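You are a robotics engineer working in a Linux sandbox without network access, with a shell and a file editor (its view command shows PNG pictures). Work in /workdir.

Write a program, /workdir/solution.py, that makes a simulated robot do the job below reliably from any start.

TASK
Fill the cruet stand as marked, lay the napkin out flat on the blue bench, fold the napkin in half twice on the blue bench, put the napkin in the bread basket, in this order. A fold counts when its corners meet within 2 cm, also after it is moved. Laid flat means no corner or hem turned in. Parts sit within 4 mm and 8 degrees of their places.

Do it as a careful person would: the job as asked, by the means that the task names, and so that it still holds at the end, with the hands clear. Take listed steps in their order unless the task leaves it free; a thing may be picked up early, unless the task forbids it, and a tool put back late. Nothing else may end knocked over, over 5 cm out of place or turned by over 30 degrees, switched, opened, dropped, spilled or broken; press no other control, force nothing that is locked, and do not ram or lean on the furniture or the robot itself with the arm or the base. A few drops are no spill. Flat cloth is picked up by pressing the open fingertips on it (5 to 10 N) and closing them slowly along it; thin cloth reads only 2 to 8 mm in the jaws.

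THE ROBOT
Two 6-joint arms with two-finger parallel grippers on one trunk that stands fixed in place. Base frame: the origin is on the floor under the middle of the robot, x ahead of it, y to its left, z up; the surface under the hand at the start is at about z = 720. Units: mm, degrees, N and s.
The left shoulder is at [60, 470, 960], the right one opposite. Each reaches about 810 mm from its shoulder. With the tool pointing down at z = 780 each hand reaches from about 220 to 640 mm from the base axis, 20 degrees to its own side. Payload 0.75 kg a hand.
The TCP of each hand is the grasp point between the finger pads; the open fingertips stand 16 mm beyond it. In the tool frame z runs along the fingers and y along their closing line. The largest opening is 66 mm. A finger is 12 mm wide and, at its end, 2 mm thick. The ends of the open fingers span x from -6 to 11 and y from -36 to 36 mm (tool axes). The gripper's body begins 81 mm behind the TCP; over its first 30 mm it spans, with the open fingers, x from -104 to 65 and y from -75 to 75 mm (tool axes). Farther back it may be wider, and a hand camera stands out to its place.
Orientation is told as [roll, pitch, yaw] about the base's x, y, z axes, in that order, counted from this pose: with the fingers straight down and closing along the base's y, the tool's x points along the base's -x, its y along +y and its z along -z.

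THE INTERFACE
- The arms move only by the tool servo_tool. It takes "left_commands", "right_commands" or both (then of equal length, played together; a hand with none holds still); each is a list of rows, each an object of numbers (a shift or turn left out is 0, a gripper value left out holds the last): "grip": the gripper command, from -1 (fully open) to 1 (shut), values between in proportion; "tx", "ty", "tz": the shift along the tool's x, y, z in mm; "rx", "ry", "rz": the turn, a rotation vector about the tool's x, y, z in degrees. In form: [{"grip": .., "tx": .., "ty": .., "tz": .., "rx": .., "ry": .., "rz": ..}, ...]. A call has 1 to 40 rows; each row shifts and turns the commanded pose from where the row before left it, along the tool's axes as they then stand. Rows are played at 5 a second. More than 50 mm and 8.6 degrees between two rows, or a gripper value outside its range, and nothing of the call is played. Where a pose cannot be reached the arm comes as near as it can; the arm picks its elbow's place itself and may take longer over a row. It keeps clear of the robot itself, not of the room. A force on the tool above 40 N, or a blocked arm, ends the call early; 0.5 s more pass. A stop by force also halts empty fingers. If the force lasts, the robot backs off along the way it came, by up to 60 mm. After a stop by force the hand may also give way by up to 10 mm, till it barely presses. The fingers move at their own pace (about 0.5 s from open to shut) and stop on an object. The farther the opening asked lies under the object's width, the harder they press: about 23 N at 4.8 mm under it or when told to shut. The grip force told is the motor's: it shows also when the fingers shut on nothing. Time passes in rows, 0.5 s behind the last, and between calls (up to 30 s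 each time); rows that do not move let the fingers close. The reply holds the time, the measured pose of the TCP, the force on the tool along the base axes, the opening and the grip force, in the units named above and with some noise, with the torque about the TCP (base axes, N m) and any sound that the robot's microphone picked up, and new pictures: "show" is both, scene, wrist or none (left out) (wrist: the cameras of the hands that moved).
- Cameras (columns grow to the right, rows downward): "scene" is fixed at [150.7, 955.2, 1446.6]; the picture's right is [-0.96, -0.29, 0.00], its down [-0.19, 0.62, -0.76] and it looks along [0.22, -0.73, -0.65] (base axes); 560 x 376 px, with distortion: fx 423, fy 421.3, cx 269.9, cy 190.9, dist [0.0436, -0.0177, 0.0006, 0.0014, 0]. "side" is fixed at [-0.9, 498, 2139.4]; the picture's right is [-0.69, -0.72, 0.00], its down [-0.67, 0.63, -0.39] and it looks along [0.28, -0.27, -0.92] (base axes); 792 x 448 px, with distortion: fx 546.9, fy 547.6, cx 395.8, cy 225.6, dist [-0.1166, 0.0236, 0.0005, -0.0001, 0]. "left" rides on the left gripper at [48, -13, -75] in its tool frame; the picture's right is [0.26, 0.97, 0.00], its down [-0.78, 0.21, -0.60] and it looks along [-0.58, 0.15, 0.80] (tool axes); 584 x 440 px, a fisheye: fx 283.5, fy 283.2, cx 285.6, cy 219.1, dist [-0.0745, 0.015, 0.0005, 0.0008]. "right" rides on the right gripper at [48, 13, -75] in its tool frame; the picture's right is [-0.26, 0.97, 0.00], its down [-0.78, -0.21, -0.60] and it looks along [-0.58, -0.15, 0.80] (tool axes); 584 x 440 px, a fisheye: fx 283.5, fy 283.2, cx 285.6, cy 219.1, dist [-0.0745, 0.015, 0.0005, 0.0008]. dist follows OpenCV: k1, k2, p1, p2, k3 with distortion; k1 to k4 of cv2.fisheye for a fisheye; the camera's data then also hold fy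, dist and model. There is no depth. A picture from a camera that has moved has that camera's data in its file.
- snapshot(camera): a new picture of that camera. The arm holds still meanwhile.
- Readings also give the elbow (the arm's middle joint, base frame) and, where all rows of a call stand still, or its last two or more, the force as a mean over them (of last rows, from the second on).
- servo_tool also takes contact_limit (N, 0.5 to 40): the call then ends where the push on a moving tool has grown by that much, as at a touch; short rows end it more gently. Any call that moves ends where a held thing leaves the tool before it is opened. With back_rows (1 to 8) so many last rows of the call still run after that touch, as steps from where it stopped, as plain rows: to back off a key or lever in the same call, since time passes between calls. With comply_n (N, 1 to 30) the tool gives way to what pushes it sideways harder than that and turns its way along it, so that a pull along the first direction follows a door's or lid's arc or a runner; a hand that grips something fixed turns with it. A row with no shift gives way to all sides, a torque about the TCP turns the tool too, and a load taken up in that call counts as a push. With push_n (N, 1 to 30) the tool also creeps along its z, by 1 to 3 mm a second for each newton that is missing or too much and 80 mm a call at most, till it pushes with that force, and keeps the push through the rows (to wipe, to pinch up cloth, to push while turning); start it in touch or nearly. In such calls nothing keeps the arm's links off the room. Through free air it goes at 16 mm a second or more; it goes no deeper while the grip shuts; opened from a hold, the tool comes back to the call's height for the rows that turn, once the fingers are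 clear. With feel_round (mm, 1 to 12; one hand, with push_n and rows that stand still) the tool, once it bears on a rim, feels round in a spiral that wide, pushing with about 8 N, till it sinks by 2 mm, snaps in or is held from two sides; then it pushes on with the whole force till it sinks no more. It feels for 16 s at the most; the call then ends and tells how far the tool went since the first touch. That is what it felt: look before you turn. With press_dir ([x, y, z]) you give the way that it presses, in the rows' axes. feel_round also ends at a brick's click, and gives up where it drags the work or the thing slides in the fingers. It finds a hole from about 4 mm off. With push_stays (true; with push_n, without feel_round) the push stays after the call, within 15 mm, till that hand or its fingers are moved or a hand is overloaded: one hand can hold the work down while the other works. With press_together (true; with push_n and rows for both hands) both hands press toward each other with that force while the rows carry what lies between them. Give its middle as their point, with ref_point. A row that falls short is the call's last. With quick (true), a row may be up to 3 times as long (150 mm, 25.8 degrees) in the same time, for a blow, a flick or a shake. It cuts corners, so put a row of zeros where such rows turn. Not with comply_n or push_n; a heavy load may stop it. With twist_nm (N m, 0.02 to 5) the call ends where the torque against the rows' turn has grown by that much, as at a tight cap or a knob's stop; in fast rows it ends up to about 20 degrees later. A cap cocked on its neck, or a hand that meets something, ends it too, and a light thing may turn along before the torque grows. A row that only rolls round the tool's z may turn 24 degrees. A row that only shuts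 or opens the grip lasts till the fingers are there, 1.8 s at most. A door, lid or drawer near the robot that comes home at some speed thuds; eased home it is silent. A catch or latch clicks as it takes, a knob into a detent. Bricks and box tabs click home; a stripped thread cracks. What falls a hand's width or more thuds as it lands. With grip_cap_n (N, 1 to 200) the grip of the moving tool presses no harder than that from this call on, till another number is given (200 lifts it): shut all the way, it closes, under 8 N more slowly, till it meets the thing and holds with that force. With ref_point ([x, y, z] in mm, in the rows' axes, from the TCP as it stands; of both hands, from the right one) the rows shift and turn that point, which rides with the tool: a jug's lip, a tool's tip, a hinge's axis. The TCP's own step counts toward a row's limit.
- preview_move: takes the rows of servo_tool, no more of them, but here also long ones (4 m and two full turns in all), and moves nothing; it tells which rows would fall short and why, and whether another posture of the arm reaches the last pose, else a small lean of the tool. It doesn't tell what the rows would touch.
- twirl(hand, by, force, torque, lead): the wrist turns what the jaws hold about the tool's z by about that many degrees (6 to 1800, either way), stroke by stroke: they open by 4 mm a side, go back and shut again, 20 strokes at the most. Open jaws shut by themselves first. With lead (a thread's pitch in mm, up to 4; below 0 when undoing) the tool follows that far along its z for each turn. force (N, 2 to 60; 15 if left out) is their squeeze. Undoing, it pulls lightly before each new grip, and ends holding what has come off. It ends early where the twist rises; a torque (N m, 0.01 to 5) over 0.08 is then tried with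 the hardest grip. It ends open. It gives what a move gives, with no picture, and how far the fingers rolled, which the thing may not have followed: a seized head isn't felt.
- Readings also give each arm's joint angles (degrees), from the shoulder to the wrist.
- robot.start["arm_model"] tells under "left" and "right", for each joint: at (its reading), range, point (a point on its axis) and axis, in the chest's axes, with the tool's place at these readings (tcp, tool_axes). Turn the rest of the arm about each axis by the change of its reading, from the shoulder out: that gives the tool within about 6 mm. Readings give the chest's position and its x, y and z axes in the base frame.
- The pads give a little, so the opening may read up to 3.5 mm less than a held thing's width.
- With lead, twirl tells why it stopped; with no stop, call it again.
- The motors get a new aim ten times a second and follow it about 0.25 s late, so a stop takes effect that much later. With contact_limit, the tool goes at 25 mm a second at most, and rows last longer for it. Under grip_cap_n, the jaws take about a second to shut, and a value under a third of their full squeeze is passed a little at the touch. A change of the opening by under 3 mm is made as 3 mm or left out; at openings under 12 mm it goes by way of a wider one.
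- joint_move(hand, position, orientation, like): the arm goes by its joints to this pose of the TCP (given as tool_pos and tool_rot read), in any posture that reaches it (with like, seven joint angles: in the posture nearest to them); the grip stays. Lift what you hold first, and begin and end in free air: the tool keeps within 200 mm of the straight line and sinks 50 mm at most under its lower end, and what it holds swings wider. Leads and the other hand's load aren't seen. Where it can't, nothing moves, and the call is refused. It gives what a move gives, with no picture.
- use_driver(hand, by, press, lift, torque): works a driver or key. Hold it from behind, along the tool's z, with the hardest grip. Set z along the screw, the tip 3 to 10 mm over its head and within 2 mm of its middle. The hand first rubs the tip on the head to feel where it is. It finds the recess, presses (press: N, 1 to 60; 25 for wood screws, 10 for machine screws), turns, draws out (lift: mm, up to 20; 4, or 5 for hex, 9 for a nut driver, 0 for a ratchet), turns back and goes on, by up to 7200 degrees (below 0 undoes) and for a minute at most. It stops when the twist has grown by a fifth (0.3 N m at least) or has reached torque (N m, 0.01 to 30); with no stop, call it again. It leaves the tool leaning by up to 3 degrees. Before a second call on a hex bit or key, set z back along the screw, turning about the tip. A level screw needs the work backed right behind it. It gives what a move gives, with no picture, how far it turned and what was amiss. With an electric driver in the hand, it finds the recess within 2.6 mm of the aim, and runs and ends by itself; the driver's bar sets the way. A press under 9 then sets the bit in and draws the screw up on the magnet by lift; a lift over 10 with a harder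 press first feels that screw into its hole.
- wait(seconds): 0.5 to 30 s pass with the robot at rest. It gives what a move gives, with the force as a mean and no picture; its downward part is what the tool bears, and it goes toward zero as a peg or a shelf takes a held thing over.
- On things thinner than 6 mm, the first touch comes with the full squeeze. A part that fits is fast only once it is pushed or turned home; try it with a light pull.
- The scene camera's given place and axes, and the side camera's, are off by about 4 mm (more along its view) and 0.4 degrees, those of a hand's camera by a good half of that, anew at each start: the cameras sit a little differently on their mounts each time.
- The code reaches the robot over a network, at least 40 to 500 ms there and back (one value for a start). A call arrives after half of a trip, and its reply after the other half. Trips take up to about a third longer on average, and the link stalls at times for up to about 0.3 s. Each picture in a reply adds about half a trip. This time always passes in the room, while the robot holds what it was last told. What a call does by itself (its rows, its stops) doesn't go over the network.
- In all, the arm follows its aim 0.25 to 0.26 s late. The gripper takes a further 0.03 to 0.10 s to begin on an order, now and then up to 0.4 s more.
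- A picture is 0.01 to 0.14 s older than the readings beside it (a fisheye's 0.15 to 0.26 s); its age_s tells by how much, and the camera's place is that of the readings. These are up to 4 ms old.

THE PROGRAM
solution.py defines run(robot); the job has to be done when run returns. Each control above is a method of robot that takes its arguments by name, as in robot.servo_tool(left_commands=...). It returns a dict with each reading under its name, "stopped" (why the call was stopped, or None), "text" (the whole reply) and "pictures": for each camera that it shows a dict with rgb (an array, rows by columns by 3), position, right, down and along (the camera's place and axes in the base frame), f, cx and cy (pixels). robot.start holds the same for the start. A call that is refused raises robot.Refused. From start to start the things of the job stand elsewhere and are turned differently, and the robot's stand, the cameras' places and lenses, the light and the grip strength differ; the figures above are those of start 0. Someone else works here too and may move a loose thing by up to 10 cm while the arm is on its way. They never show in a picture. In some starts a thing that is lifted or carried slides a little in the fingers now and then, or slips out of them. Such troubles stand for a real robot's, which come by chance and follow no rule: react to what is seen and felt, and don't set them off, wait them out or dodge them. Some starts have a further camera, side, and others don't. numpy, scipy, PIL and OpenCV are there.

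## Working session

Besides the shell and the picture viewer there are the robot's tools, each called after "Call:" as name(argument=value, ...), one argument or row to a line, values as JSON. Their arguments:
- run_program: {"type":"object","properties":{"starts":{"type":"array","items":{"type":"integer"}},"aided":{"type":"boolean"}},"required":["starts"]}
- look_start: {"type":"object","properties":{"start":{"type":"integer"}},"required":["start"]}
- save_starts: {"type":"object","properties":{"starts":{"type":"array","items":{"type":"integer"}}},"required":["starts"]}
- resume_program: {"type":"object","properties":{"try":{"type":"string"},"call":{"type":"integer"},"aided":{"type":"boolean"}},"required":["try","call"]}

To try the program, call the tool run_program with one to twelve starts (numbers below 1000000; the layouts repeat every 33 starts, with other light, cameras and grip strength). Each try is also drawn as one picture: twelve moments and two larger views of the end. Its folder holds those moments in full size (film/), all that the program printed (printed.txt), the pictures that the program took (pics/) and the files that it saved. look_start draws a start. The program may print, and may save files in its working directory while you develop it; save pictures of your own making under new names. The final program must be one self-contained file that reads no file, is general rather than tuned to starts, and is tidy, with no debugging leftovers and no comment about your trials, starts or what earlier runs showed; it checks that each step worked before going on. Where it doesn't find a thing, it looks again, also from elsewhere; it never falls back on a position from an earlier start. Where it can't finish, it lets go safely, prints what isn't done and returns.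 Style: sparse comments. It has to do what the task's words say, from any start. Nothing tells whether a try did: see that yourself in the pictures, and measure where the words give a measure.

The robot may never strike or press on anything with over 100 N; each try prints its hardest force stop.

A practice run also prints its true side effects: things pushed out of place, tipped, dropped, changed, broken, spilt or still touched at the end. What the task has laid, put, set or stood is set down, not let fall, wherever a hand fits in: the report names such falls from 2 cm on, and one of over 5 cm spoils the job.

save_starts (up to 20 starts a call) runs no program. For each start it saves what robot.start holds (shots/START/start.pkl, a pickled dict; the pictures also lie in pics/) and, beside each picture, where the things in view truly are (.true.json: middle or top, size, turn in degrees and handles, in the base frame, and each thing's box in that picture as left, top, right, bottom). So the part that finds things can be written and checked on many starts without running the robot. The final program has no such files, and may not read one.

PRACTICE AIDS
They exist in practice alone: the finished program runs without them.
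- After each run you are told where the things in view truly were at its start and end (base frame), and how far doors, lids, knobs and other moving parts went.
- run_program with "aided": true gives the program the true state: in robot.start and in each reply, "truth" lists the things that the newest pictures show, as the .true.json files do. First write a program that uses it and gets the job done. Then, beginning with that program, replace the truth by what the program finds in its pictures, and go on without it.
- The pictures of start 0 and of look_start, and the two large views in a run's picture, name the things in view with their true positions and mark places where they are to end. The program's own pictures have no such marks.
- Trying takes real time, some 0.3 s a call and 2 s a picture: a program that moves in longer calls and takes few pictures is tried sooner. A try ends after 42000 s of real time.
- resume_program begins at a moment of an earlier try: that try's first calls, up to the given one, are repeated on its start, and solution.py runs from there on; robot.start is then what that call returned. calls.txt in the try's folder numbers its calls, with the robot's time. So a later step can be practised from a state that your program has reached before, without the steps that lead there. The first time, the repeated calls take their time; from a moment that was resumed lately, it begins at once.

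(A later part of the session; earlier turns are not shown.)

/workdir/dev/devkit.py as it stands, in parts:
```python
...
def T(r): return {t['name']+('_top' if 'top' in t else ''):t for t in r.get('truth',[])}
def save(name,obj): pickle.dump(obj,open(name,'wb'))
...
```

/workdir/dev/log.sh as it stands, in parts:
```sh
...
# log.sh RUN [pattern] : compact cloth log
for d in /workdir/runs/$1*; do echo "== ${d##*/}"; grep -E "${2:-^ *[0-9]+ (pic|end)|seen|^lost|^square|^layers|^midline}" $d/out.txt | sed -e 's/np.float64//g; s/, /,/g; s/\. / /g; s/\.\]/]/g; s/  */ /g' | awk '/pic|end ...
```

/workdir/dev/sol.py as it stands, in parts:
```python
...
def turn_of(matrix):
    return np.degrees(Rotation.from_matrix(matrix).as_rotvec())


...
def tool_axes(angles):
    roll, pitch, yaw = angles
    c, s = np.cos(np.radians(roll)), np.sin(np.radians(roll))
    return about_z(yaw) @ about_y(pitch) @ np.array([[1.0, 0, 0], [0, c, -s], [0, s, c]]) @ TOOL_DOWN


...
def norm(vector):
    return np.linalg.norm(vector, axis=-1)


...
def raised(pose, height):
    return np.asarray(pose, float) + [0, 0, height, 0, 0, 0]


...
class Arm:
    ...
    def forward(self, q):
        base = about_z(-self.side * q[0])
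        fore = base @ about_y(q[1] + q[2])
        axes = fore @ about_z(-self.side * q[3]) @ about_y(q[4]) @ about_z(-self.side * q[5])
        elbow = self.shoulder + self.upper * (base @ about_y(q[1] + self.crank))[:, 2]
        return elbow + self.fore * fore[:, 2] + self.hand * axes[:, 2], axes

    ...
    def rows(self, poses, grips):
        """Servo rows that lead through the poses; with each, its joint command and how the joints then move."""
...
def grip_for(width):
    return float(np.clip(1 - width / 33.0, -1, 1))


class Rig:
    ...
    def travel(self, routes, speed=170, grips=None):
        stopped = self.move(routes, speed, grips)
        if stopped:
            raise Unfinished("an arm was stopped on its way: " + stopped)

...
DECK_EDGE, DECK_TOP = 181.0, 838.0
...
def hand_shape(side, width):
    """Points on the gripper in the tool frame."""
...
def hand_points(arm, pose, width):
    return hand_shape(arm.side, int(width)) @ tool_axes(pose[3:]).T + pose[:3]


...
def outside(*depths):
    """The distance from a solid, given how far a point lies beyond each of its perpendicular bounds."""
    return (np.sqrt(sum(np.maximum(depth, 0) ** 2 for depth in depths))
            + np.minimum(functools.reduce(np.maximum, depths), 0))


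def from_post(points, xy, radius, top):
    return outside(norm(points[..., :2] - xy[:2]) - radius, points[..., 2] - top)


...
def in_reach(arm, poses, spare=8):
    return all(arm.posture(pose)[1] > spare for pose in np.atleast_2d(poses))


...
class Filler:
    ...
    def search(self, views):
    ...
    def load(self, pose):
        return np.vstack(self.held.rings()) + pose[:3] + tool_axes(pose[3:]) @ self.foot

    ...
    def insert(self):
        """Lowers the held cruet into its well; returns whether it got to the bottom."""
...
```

```bash
cd /workdir; for s in 2 11 10; do echo "== $s"; grep -vE "^aim|^   well|^slide|^plan|^check|^hover" runs/057_start$s/out.txt | sed -e 's/np.float64//g; s/  */ /g' | awk '/^place/{n++} n>=4 && n<=5' | cut -c1-150 | head -34; done; grep -m3 "^plan salt" runs/057_start2/out.txt; grep -m3 "^plan salt" runs/057_start11/out.txt; ls runs/057_start2 | head -20
```

```text
== 2
place 6.4 [242.4 482.2 783.3 0. -20. -76.3]
OFF left 437.2 [243.9 484. 807.6 0. -20. -76.3] [ 0. -2.1 22.5 0.2 0.5 0.4] 23
OFF left 438.0 [243.9 484. 807.6 0. -20. -76.3] [-0.1 -2.2 22.4 0.2 0.5 0.4] 23
OFF left 438.8 [243.9 484. 807.6 0. -20. -76.3] [-0.3 -2.2 22.3 0.2 0.5 0.4] 23
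OFF left 439.6 [243.9 484. 807.6 0. -20. -76.3] [-0.4 -2.3 22.2 0.2 0.5 0.4] 23
OFF left 440.6 [243.9 484. 807.6 0. -20. -76.3] [-0.5 -2.4 22.1 0.1 0.5 0.4] 23
off [-0.8 -2.8 26.1]
OFF left 442.7 [243.9 484.2 808.4 0. -20. -76.3] [-0.9 -2.9 21. 0.1 0.5 0.5] 23
OFF left 443.5 [243.9 484.2 808.4 0. -20. -76.3] [-0.9 -2.9 21. 0.1 0.5 0.5] 23
OFF left 444.3 [243.9 484.2 808.4 0. -20. -76.3] [-1. -3. 20.9 0.1 0.5 0.5] 23
OFF left 445.1 [243.9 484.2 808.4 0. -20. -76.3] [-1.1 -3. 20.9 -0. 0.5 0.5] 23
OFF left 445.9 [243.9 484.2 808.4 0. -20. -76.3] [-1.1 -3. 20.8 -0. 0.5 0.5] 23
off [-1.2 -3. 25.9]
OFF left 448.0 [243.9 484.1 808.3 0. -20. -76.3] [-1.3 -3. 20.8 -0. 0.5 0.5] 23
in [-1.3 -3.1 31.8 -0. 0.5 0.5]
OFF left 449.8 [243.9 484.1 808.3 0. -20. -76.3] [ 1.8 -2.6 32.5 0.1 0.2 0.4] 23
OFF left 450.6 [243.9 484.1 808.3 0. -20. -76.3] [ 7.9 2.2 9. 1.6 0.3 -0.9] 23
OFF left 451.4 [243.9 484.1 808.3 0. -20. -76.3] [ 7.7 2.3 7.7 1.4 0.3 -0.7] 23
OFF left 452.2 [243.9 484.1 808.3 0. -20. -76.3] [ 7.7 2.5 7.3 1.5 0.3 -0.8] 23
OFF left 453.0 [243.9 484.1 808.3 0. -20. -76.3] [ 7.5 2.5 7.2 1.5 0.3 -0.8] 23
off [ 7.5 0.6 12.7]
OFF left 455.2 [243.5 485.8 807.6 0. -20. -76.3] [ 7.3 0.5 7.6 1.4 0.3 -0.8] 23
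OFF left 456.0 [243.5 485.8 807.6 0. -20. -76.3] [ 7.2 0.4 7.5 1.4 0.3 -0.7] 23
OFF left 456.9 [243.5 485.8 807.6 0. -20. -76.3] [ 7. 0.4 7.4 1.4 0.3 -0.7] 23
OFF left 457.7 [243.5 485.8 807.6 0. -20. -76.3] [ 7. 0.4 7.3 1.3 0.3 -0.7] 23
OFF left 458.5 [243.5 485.8 807.6 0. -20. -76.3] [ 6.9 0.4 7.3 1.3 0.3 -0.7] 23
off [ 6.7 0. 12. ]
OFF left 460.6 [243.5 486.1 807.8 0. -20. -76.3] [ 6.6 0. 6.9 1.3 0.3 -0.7] 23
in [ 6.5 -0.1 17.8 1.3 0.3 -0.7]
OFF left 462.4 [244. 484.1 807.8 0. -20. -76.3] [ 7.6 0.4 19. 1.3 0.2 -0.8] 23
OFF left 463.2 [244. 484.1 807.8 0. -20. -76.3] [ 9.5 3.2 4.8 1.8 0.4 -0.9] 23
OFF left 464.0 [244. 484.1 807.8 0. -20. -76.3] [ 8.8 2.9 2.9 1.5 0.4 -0.7] 23
OFF left 464.8 [244. 484.1 807.8 0. -20. -76.3] [ 8.5 2.8 2.7 1.4 0.4 -0.7] 23
OFF left 465.6 [244. 484.1 807.8 0. -20. -76.3] [ 8.3 2.7 2.6 1.4 0.4 -0.7] 23
== 11
place 7.3 [ 253.7 396.7 777.3 0. 10. -151.7]
off [-2.4 0.4 3.9]
off [ 0.5 -0.2 5.1]
in [0.9 0.4 5. 0.4 0.5 0.2]
off [-1.6 -0.8 5.2]
off [-0.7 0. 4. ]
in [ 1.4 -0.6 4.7 0.6 0.6 0.3]
off [1.7 2. 5.4]
off [0.5 0.2 5.3]
in [0.2 0.5 4.7 0.5 0.6 0.5]
set down at -11
width 32.3 [-0.3 0.9 -0.3 -0. 0.1 0.2]
held 2.6489795933141203
place 9.2 [ 252.5 395.1 776.6 0. 10. -161.9]
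OFF left 446.4 [ 253.6 394.9 801.9 0. 10. -161.9] [-0.6 0. 8.8 0.1 -0.2 0.2] 13
OFF left 447.4 [ 253.6 394.9 801.9 0. 10. -161.9] [-0.8 0.1 8.7 0.1 -0.2 0.2] 13
OFF left 448.5 [ 253.6 394.9 801.9 0. 10. -161.9] [-0.9 0.2 8.5 0.1 -0.2 0.2] 13
OFF left 449.6 [ 253.6 394.9 801.9 0. 10. -161.9] [-0.9 0.2 8.2 0. -0.2 0.2] 13
OFF left 450.7 [ 253.6 394.9 801.9 0. 10. -161.9] [-0.9 0.3 7.9 0. -0.2 0.2] 13
off [-1.1 0.5 12.6]
off [-1.8 0.9 12.2]
in [-1.9 1. 18.1 -0.1 -0.3 0.1]
OFF left 463.6 [ 253.6 394.7 802.2 0. 10. -161.9] [ 0.8 -0.7 19.2 0. -0. 0.3] 14
OFF left 464.6 [ 253.6 394.7 802.2 0. 10. -161.9] [ 6.5 -3.6 5.2 0.9 0.9 0. ] 14
off [ 1.9 -2.7 7.1]
off [ 1.3 -2.1 6.4]
in [ 1. -2. 12.2 0.3 0.4 -0.2]
OFF left 480.7 [ 253.9 394.6 802.2 0. 10. -161.9] [ 1.5 -3.3 12.7 0.1 0.3 -0.1] 14
OFF left 481.8 [ 253.9 394.6 802.2 0. 10. -161.9] [ 6.1 -5.5 5.2 1. 1.1 -0.4] 14
OFF left 482.9 [ 253.9 394.6 802.2 0. 10. -161.9] [ 5.6 -4.5 3.6 0.9 1. -0.2] 14
off [ 5.7 -2.5 6.8]
off [ 4.9 -1.7 6.6]
in [ 4.9 -1.6 12.5 0.5 0.6 0. ]
OFF left 498.2 [ 251.6 394.1 824.6 0. 10. -161.9] [ 5.5 -2.4 13.3 0.6 0.5 0.1] 20
== 10
place 14.0 [351.4 376.2 789. 0. -20. 72.6]
off [-0. -0.4 4.9]
in [ 0.3 0.8 -0.5 0. 0.1 0.1]
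down [-0.6 0.3 -0.2 0.1 -0. -0.1]
width 32.5 [-0.7 0.7 -0.8 -0. 0.2 -0.2]
held 0.8795156896350743
place 9.2 [275.4 395.6 776.2 0. -20. 21.2]
off [0.1 0.8 5. ]
off [-0.4 0.1 5.3]
in [ 0.8 -0.8 -0. -0.2 -0. -0.1]
down [ 0.6 -0.7 0.6 -0.2 -0.1 0.2]
width 33.0 [ 2.2 -0.5 1.4 0.1 -0.4 -0.3]
held 2.757478424349983
plan salt shaker 6.1 [414.  611.1 775.    0.  -20.   -8.3]
plan salt shaker 6.1 [480.  460.  775.    0.  -20.  -21.4]
plan salt shaker 6.1 [480.  460.  775.    0.  -20.  -21.4]
plan salt shaker 6.1 [646.8 253.1 775.    0.  -20.  -20.3]
plan salt shaker 6.1 [480.  320.  775.    0.  -20.  -19.7]
plan salt shaker 6.1 [480.  320.  775.    0.  -20.  -19.7]
calls.txt
film
film.png
out.txt
pics
printed.txt
solution.py
```

```bash
cd /workdir; grep -m2 "^OFF left 43[78]" runs/057_start2/out.txt; grep -m2 "^OFF left 44[67]" runs/057_start11/out.txt; ls runs/057_start2/film runs/057_start2/pics | head -30; ls shots/2/pics
```

```text
OFF left 437.2 [243.9 484.  807.6   0.  -20.  -76.3] [ 0.  -2.1 22.5  0.2  0.5  0.4] 23
OFF left 438.0 [243.9 484.  807.6   0.  -20.  -76.3] [-0.1 -2.2 22.4  0.2  0.5  0.4] 23
OFF left 446.4 [ 253.6  394.9  801.9    0.    10.  -161.9] [-0.6  0.   8.8  0.1 -0.2  0.2] 13
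OFF left 447.4 [ 253.6  394.9  801.9    0.    10.  -161.9] [-0.8  0.1  8.7  0.1 -0.2  0.2] 13
runs/057_start2/film:
00_0s.png
01_74s.png
02_122s.png
03_237s.png
04_367s.png
05_625s.png
06_769s.png
07_1052s.png
08_1294s.png
09_1763s.png
10_2057s.png
11_2310s.png

runs/057_start2/pics:
000_left.json
000_left.png
000_right.json
000_right.png
000_scene.json
000_scene.png
000_side.json
000_side.png
005_left.json
005_left.png
009_left.json
009_left.png
012_left.json
012_left.png
016_left.json
000_left.json
000_left.png
000_left.true.json
000_right.json
000_right.png
000_right.true.json
000_scene.json
000_scene.png
000_scene.true.json
000_side.json
000_side.png
000_side.true.json
```

View /workdir/runs/057_start2/film.png

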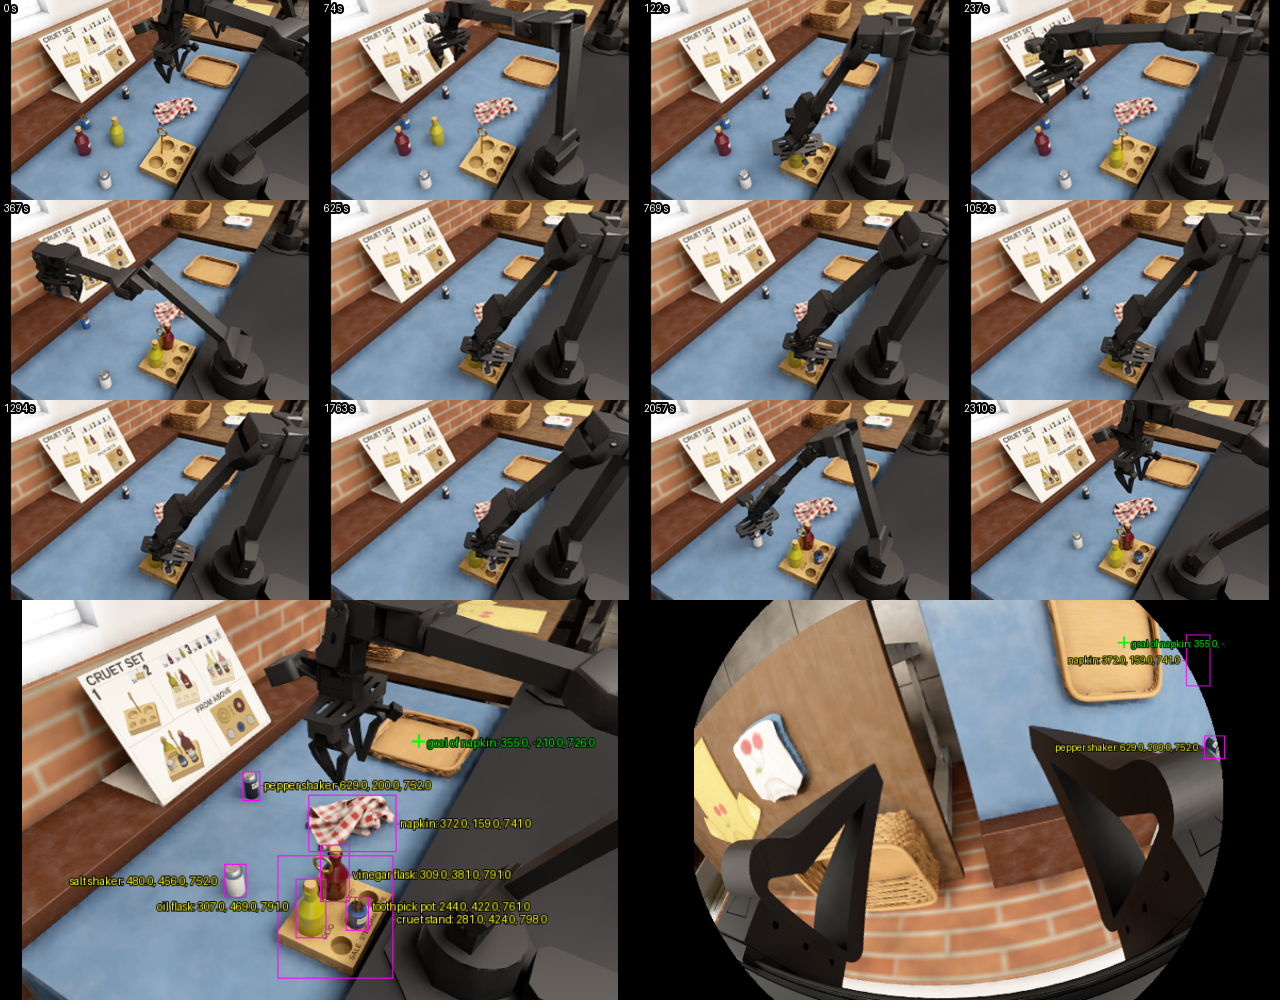

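```bash
cd /workdir; python3 -c "
import cv2,numpy as np
a=cv2.imread('runs/057_start2/film/05_625s.png'); print(a.shape); h,w=a.shape[:2]
b=cv2.imread(sorted(__import__('glob').glob('runs/057_start11/film/*'))[6])
f=lambda a:cv2.resize((255*(a[int(h*.4):,int(w*.35):int(w*.9)]/255.)**.6).astype(np.uint8),None,fx=2.2*560/w,fy=2.2*560/w,interpolation=cv2.INTER_CUBIC)
cv2.imwrite('dev/o.png',np.hstack([f(a),f(b)]))"; grep -n "^ *1[89][0-9] \|^ *2[0-9][0-9] " runs/057_start2/calls.txt | awk '$2>430 && $2<440' | cut -c1-200
```

```text
(400, 640, 3)
```

View /workdir/dev/o.png

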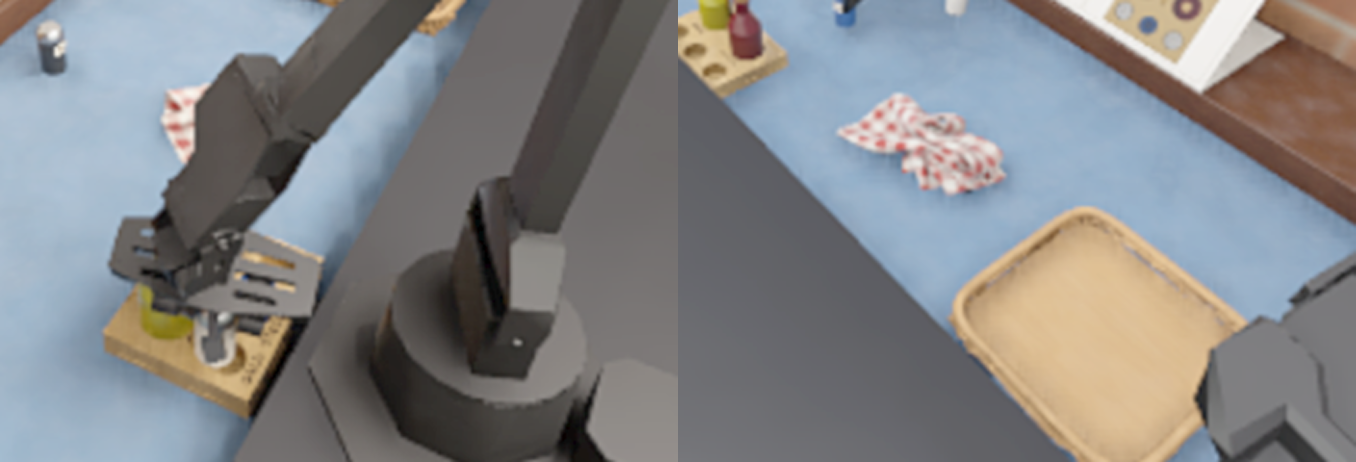

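```bash
cd /workdir; cat > solution.py <<'E'
import sys,re; sys.path.insert(0,'/workdir/dev')
from devkit import *
def run(robot):
    g=Rig(robot); arm=g.left; rng=np.random.default_rng(0); out=[]
    g.travel({arm:[[330,430,1020,0,0,0]]},200,{arm:grip_for(41)})
    def probe(pose):
        p,R=arm.forward(arm.command); rows=[]; top=np.r_[330,pose[1],1020,pose[3:]]
        seq=[np.r_[top[:3],0,0,pose[5]/2],top,np.r_[pose[:2],980,pose[3:]]]+[np.r_[pose[:2],z,pose[3:]] for z in range(900,765,-5)]
        for q in seq:
            A=tool_axes(q[3:]); rows.append(dict(zip(("tx","ty","tz","rx","ry","rz"),map(float,[*(R.T@(q[:3]-p)),*turn_of(R.T@A)])))); p,R=q[:3],A
        return robot.preview_move(left_commands=rows)['text']
    for pose in ([243.9,484,800,0,-20,-76.3],[253.6,394.9,800,0,10,-161.9]): print(probe(np.array(pose))[:600])
    while len(out)<260:
        pose=np.array([rng.uniform(225,275),rng.uniform(300,560),775,0,rng.choice([-40,-30,-20,-10,0,10,20]),rng.uniform(-170,170)])
        if in_reach(arm,[pose,raised(pose,70),raised(pose,205)],5): out.append((pose,probe(pose)))
    save('probe.pkl',(out,arm))
E
```

```text
(no output)
```

Call:
run_program(
  starts=[2],
)

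```text
start 2: the program ran to its end; ended at 26 s after 263 calls; force stops 0; side effects: none; picture: runs/089_start2/film.png
truly, at the start (base frame, mm): cruet stand middle [279.0, 424.0, 798.0], turned -88.0 degrees; oil flask middle [493.0, 441.0, 783.0], turned 48.0 degrees; vinegar flask middle [571.0, 541.0, 783.0], turned -44.0 degrees; salt shaker middle [413.0, 607.0, 752.0], turned -17.0 degrees; pepper shaker middle [629.0, 200.0, 752.0], turned -75.0 degrees; toothpick pot middle [655.0, 442.0, 753.0], turned -65.0 degrees; napkin middle [372.0, 159.0, 741.0], its own corners [[322.0, 189.0, 721.0], [347.0, 66.0, 722.0], [412.0, 224.0, 750.0], [400.0, 275.0, 721.0]], 19% lying open; blue bench top [440.0, 110.0, 720.0], turned -90.0 degrees; bread basket top [355.0, -210.0, 726.0], turned -90.0 degrees; bread basket middle [355.0, -210.0, 735.0], turned -90.0 degrees
truly, at the end (base frame, mm): cruet stand middle [279.0, 424.0, 798.0], turned -88.0 degrees; oil flask middle [493.0, 441.0, 783.0], turned 48.0 degrees; vinegar flask middle [571.0, 541.0, 783.0], turned -44.0 degrees; salt shaker middle [413.0, 607.0, 752.0], turned -17.0 degrees; pepper shaker middle [629.0, 200.0, 752.0], turned -75.0 degrees; toothpick pot middle [655.0, 442.0, 753.0], turned -65.0 degrees; napkin middle [372.0, 159.0, 741.0], its own corners [[322.0, 189.0, 721.0], [347.0, 66.0, 722.0], [412.0, 224.0, 750.0], [400.0, 275.0, 721.0]], 19% lying open; blue bench top [440.0, 110.0, 720.0], turned -90.0 degrees; bread basket top [355.0, -210.0, 726.0], turned -90.0 degrees; bread basket middle [355.0, -210.0, 735.0], turned -90.0 degrees
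left hand would fall short: row 19, 20, 21, 22, 23, 24, 25, 26, 27, 28, 29, 30 (row 19: the arm would meet the robot's body; short by 3.0 mm and 0.0 degrees; no clear posture reaches the last pose from here; it does with the tool turned by [-3.0, 14.0, -5.0] degrees about the base axes)
every row is in reach
```

```bash
cd /workdir/dev; cat > p1.py <<'E'
import sys,re; sys.path.insert(0,'/workdir/dev')
from devkit import *
out,arm=pickle.load(open('/workdir/runs/089_start2/probe.pkl','rb'))
import collections; why=collections.Counter(); D=[]
for pose,t in out:
    m=re.search(r'\(row (\d+): ([^;]*);',t); why[m[2] if m else t[:30]]+=1
    if m and int(m[1])<4: continue
    z=900-5*(int(m[1])-4)+2.5 if m else None
    D.append((pose,z))
print(why, len(D)); pickle.dump(D,open('p1.pkl','wb'))
def deck(p):
    P=hand_points(arm,p,41); return outside(P[:,0]-DECK_EDGE,P[:,2]-DECK_TOP,DECK_TOP-52-P[:,2]).min()
B=[(np.r_[p[:2],z,p[3:]]) for p,z in D if z]
d=np.array([deck(p) for p in B]); print('blocked: my gap pct',np.percentile(d,[0,10,25,50,75,90,100]))
for p,k in sorted(zip(B,d),key=lambda e:-e[1])[:25]:
    P=hand_points(arm,p,41); r=norm(P[:,:2]-arm.shoulder[:2]); low=P[:,2]<900; j=np.argmin(np.where(low,r+1.0*(P[:,2]-838),999)); print(p.round(),'%.0f'%k,'r %.0f z %.0f'%(r[j],P[j,2]),hand_shape(1,41)[j].round())
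f=np.array([deck(np.r_[p[:2],770,p[3:]]) for p,z in D if not z]); print('free',np.percentile(f,[0,5,10,25,50]))
E
python3 p1.py
```

```text
Counter({'every row is in reach': 201, "the arm would meet the robot's body": 59}) 260
blocked: my gap pct [-11.4 -10.3  -7.4   1.7  13.5  19.   32.7]
[ 248.  507.  812.    0.    0. -152.] 33 r 180 z 796 [ -6. -24.  16.]
[ 231.  474.  832.    0.    0. -168.] 31 r 162 z 816 [ -6. -24.  16.]
[233. 510. 858.   0. -30. -43.] 27 r 158 z 838 [ 11. -24.  16.]
[243. 538. 832.   0. -30.  86.] 24 r 173 z 813 [11. 24. 16.]
[243. 520. 828.   0.  20. 133.] 20 r 170 z 810 [-6. 24. 16.]
[235. 479. 822.   0.  20.  88.] 19 r 152 z 805 [-6. 24. 16.]
[240. 505. 808.   0.  10. -77.] 19 r 160 z 791 [ -6. -24.  16.]
[239. 436. 842.   0. -40.  69.] 18 r 160 z 823 [11. 24. 16.]
[240. 455. 828.   0. -30.  80.] 17 r 157 z 808 [11. 24. 16.]
[236. 481. 828.   0. -10.  67.] 17 r 152 z 810 [11. 24. 16.]
[229. 399. 842.   0. -30.  24.] 16 r 90 z 892 [ 25.  75. -72.]
[226. 485. 852.   0. -30.  74.] 16 r 144 z 833 [11. 24. 16.]
[232. 508. 822.   0. -10. -87.] 15 r 153 z 807 [ -0. -24.  16.]
[231. 490. 812.   0.   0. 145.] 14 r 153 z 796 [-6. 24. 16.]
[234. 401. 802.   0.  20.  77.] 14 r 164 z 785 [-6. 24. 16.]
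[229. 430. 822.   0.   0.  83.] 13 r 149 z 806 [-6. 24. 16.]
[228. 442. 818.   0.  20.  69.] 12 r 148 z 800 [-6. 24. 16.]
[234. 514. 792.   0.   0. 150.] 11 r 159 z 776 [-6. 24. 16.]
[229. 465. 812.   0. -10. 116.] 11 r 144 z 798 [-6. 24. 16.]
[ 239.  483.  792.    0.    0. -127.] 10 r 158 z 776 [ -6. -24.  16.]
[235. 446. 802.   0.   0. 122.] 10 r 155 z 786 [-6. 24. 16.]
[ 234.  409.  802.    0.    0. -130.] 10 r 160 z 786 [ -6. -24.  16.]
[238. 526. 838.   0. -40. -60.] 10 r 164 z 818 [ 11. -24.  16.]
[247. 556. 818.   0. -30. -24.] 6 r 111 z 867 [ 25. -75. -72.]
[ 229.  500.  772.    0.  -10. -128.] 5 r 150 z 758 [ -6. -24.  16.]
free [-8.9 -2.5 -1.4  4.   9.8]
```

```bash
cd /workdir/dev; cat > p2.py <<'E'
import sys,re; sys.path.insert(0,'/workdir/dev')
from devkit import *
out,arm=pickle.load(open('/workdir/runs/089_start2/probe.pkl','rb')); D=pickle.load(open('p1.pkl','rb'))
PS=[hand_points(arm,np.r_[p[:2],z or 770,p[3:]],41) for p,z in D]; bl=np.array([bool(z) for p,z in D])
def gaps(R,H,E=DECK_EDGE,T=DECK_TOP):
    return np.array([min(outside(P[:,0]-E,P[:,2]-T).min(),from_post(P,arm.shoulder,R,H).min()) for P in PS])
res=[]
for R in range(90,135,5):
  for H in range(860,960,10):
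    g=gaps(R,H); res.append((np.sum(np.maximum(g[bl],0)**2)+np.sum(np.minimum(g[~bl],0)**2)*.5+0.2*np.sum(np.minimum(g[bl],0)**2),R,H,g[bl].max(),g[bl].min(),g[~bl].min()))
for r in sorted(res)[:6]: print(np.round(r,1))
_,R,H,*_=sorted(res)[0]; g=gaps(R,H); print(np.sort(g[bl])[::-1][:12],np.sort(g[~bl])[:12])
for p in ([253.6,394.9,810,0,10,-161.9],[253.7,396.7,801,0,10,-151.7],[243.9,484,830,0,-20,-76.3]): P=hand_points(arm,np.array(p),33); print(from_post(P,arm.shoulder,R,H).min(),outside(P[:,0]-181,P[:,2]-838).min())
E
python3 p2.py
```

```text
[1093.7  105.   920.     5.5  -17.6   -8.9]
[1129.1  105.   910.    15.5  -15.3   -8.9]
[1297.2  100.   920.    10.2  -17.6   -8.9]
[1321.4  105.   930.     5.2  -25.2   -8.9]
[1327.6  100.   910.    15.5  -11.4   -8.9]
[1390.   110.   920.     5.5  -20.3   -9.3]
[5.5 5.2 4.2 4.2 3.  2.6 2.4 1.7 0.9 0.9 0.3 0.2] [-8.9 -8.9 -7.9 -7.3 -7.3 -5.1 -4.3 -4.2 -3.7 -3.6 -3.4 -2.5]
1.3784959433836974 34.48005987618151
17.454282603535916 27.568700279648603
2.1096112071754334 27.043111756724816
```

```bash
cd /workdir; sed -e 's/np.float64//g; s/  */ /g' runs/057_start10/out.txt | awk '/^plan salt/{n++} n>=1' | cut -c1-170 | head -40; awk '$2>250 && $2<330' runs/057_start10/calls.txt | cut -c1-110 | tail -42
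```

```text
plan salt shaker 6.1 [393.1 551.6 775. 0. -20. -16.2]
check salt shaker [-0.5 0.1 0. ]
hover [-0.2 -0.1 0. ] [0. 1.] 0.8863636363636364
width 33.0 [ 2.2 -0.5 1.4 0.1 -0.4 -0.3]
held 2.757478424349983
place 7.1 [256.6 448.3 784.7 0. -20. 43.7]
slide 0.5 0.7
aim 66 0.9
 well [-0.9 -0.5 0.6]
aim 64 0.94
 well [-0.9 -0.4 0.5]
off [-1.6 0.3 4.8]
aim 59 0.93
 well [-0.8 -0.4 0.4]
off [-0.7 0.6 5. ]
in [ 0.9 -0.3 2. -0.3 0.3 0.2]
down [ 1.2 -0.5 13.1 -0.3 0.2 0.2]
OFF left 435.5 [255.8 447.9 808.1 0. -20. 43.7] [ 0.4 -0.4 12.2 0.2 0.5 -0.1] 15
OFF left 436.6 [255.8 447.9 808.1 0. -20. 43.7] [ 7.1 -1.2 4.6 -1.4 -0.6 0.9] 15
aim 72 0.94
 well [-4.2 -0.3 0.6]
off [4.6 1.4 4.9]
aim 67 0.91
 well [-4.1 -0. 0.4]
off [-0.4 0.1 5.6]
in [-1.3 -0.5 11.4 0.2 -0.1 -0.4]
OFF left 448.8 [252.5 448.3 808. 0. -20. 43.7] [ 2.1 0.2 14.2 -0.3 -0.3 -0.3] 15
aim 71 1.0
 well [-4. -0.2 0.5]
off [-1.5 -0.9 4.3]
aim 71 0.94
 well [-4. -0.3 0.6]
off [-0.5 -1.1 4.6]
in [ 1.4 0.3 7.3 0.2 -0.2 0.1]
set down at -6
plan salt shaker 6.1 [460. 580. 775. 0. -20. -4.6]
check salt shaker [ 0.3 -0.2 0. ]
hover [0.4 0.4 0. ] [0. 0.8] 0.9545454545454546
width 32.9 [-0. -0.5 0.7 0.1 -0.3 -0.1]
held 0.5384232176511343
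167 266.5 s servo_tool
168 269.1 s servo_tool
169 271.4 s servo_tool
170 274.1 s servo_tool
171 275.4 s wait
172 275.8 s snapshot
173 277.2 s servo_tool
174 280.3 s servo_tool
175 281.7 s wait
176 282.1 s snapshot
177 283.5 s servo_tool
178 286.0 s servo_tool
179 287.1 s servo_tool
180 288.5 s wait
181 288.8 s snapshot
182 291.6 s servo_tool
183 292.7 s servo_tool
184 293.8 s servo_tool
185 294.9 s servo_tool
186 297.2 s servo_tool
187 298.6 s wait
188 299.0 s snapshot
189 300.6 s servo_tool
190 303.1 s servo_tool
191 306.8 s servo_tool
192 307.8 s servo_tool
193 309.0 s servo_tool
194 310.4 s wait
195 310.8 s snapshot
196 312.4 s servo_tool
197 313.4 s servo_tool
198 314.5 s servo_tool
199 315.6 s servo_tool
200 317.0 s wait
201 317.4 s snapshot
202 319.1 s servo_tool
203 320.4 s servo_tool
204 321.8 s wait
205 322.2 s snapshot
206 324.3 s servo_tool
207 326.6 s servo_tool
208 328.0 s servo_tool
```

```bash
cd /workdir; sed -e 's/np.float64//g; s/  */ /g' runs/057_start10/out.txt | awk '/^plan salt/{n++} n>=2' | grep -vE "^aim|^ well|^OFF|^off" | cut -c1-170 | head -44
```

```text
plan salt shaker 6.1 [460. 580. 775. 0. -20. -4.6]
check salt shaker [ 0.3 -0.2 0. ]
hover [0.4 0.4 0. ] [0. 0.8] 0.9545454545454546
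width 32.9 [-0. -0.5 0.7 0.1 -0.3 -0.1]
held 0.5384232176511343
place 6.9 [256.1 448. 783.8 0. -20. 43.7]
slide 0.0 0.81
in [ 1.2 0.6 11.3 -0.1 -0.5 0.4]
in [ 1.5 1.4 11.2 -0.1 0. -0.1]
in [ 0.8 -1.3 10.3 -0.4 -0.2 -0. ]
set down at -6
plan salt shaker 6.1 [460. 580. 775. 0. -20. -4.6]
check salt shaker [ 1.7 -0.4 0. ]
hover [-0.4 -0.1 0. ] [0. 1.] 0.9090909090909091
width 32.8 [-0.1 -0.2 -1.1 0.1 -0.2 0.5]
held -0.17455244256381128
place 5.0 [256.4 448.3 781.9 0. -20. 43.6]
slide -0.5 0.74
in [-0.7 -0.3 12.8 0.2 0.3 -0.3]
in [ 0.3 -0.6 10.6 -0. -0. 0. ]
in [-0.4 0.7 10.3 0.2 -0. -0.4]
set down at -6
plan salt shaker 6.1 [460. 580. 775. 0. -20. -4.6]
check salt shaker [ 3.6 -0.1 0. ]
hover [-0. 0.4 0. ] [0. 1.] 0.9318181818181818
width 32.9 [-0.9 0.7 0.6 -0.1 0.2 0.1]
held -0.22878218638196052
place 6.6 [255.5 447.4 783.5 0. -20. 43.6]
slide 1.0 0.58
in [ 0.6 -1.3 11.5 -0.2 -0.3 -0.1]
in [ 1.4 1.6 11.1 -0.2 -0.1 0.1]
in [ 1.4 -0.9 11.8 -0.6 -0.2 0.1]
set down at -1
plan salt shaker 6.1 [460. 580. 775. 0. -20. -4.6]
check salt shaker [ 2.4 -0.3 0. ]
hover [0. 0.2 0. ] [0. 1.] 1.0
width 32.6 [-0.5 -0.1 -1.7 0. -0.1 0.2]
held -0.4871212080486618
place 4.4 [256. 448. 781.3 0. -20. 43.6]
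slide 4.0 0.49
in [ 1.7 -0.2 11.6 -0.7 -0.4 0.5]
in [ 1.8 -1.7 12. -0.7 -0.4 0.1]
in [ 0.8 -0.4 9.4 -0.8 -0.1 0.6]
set down at -11
```

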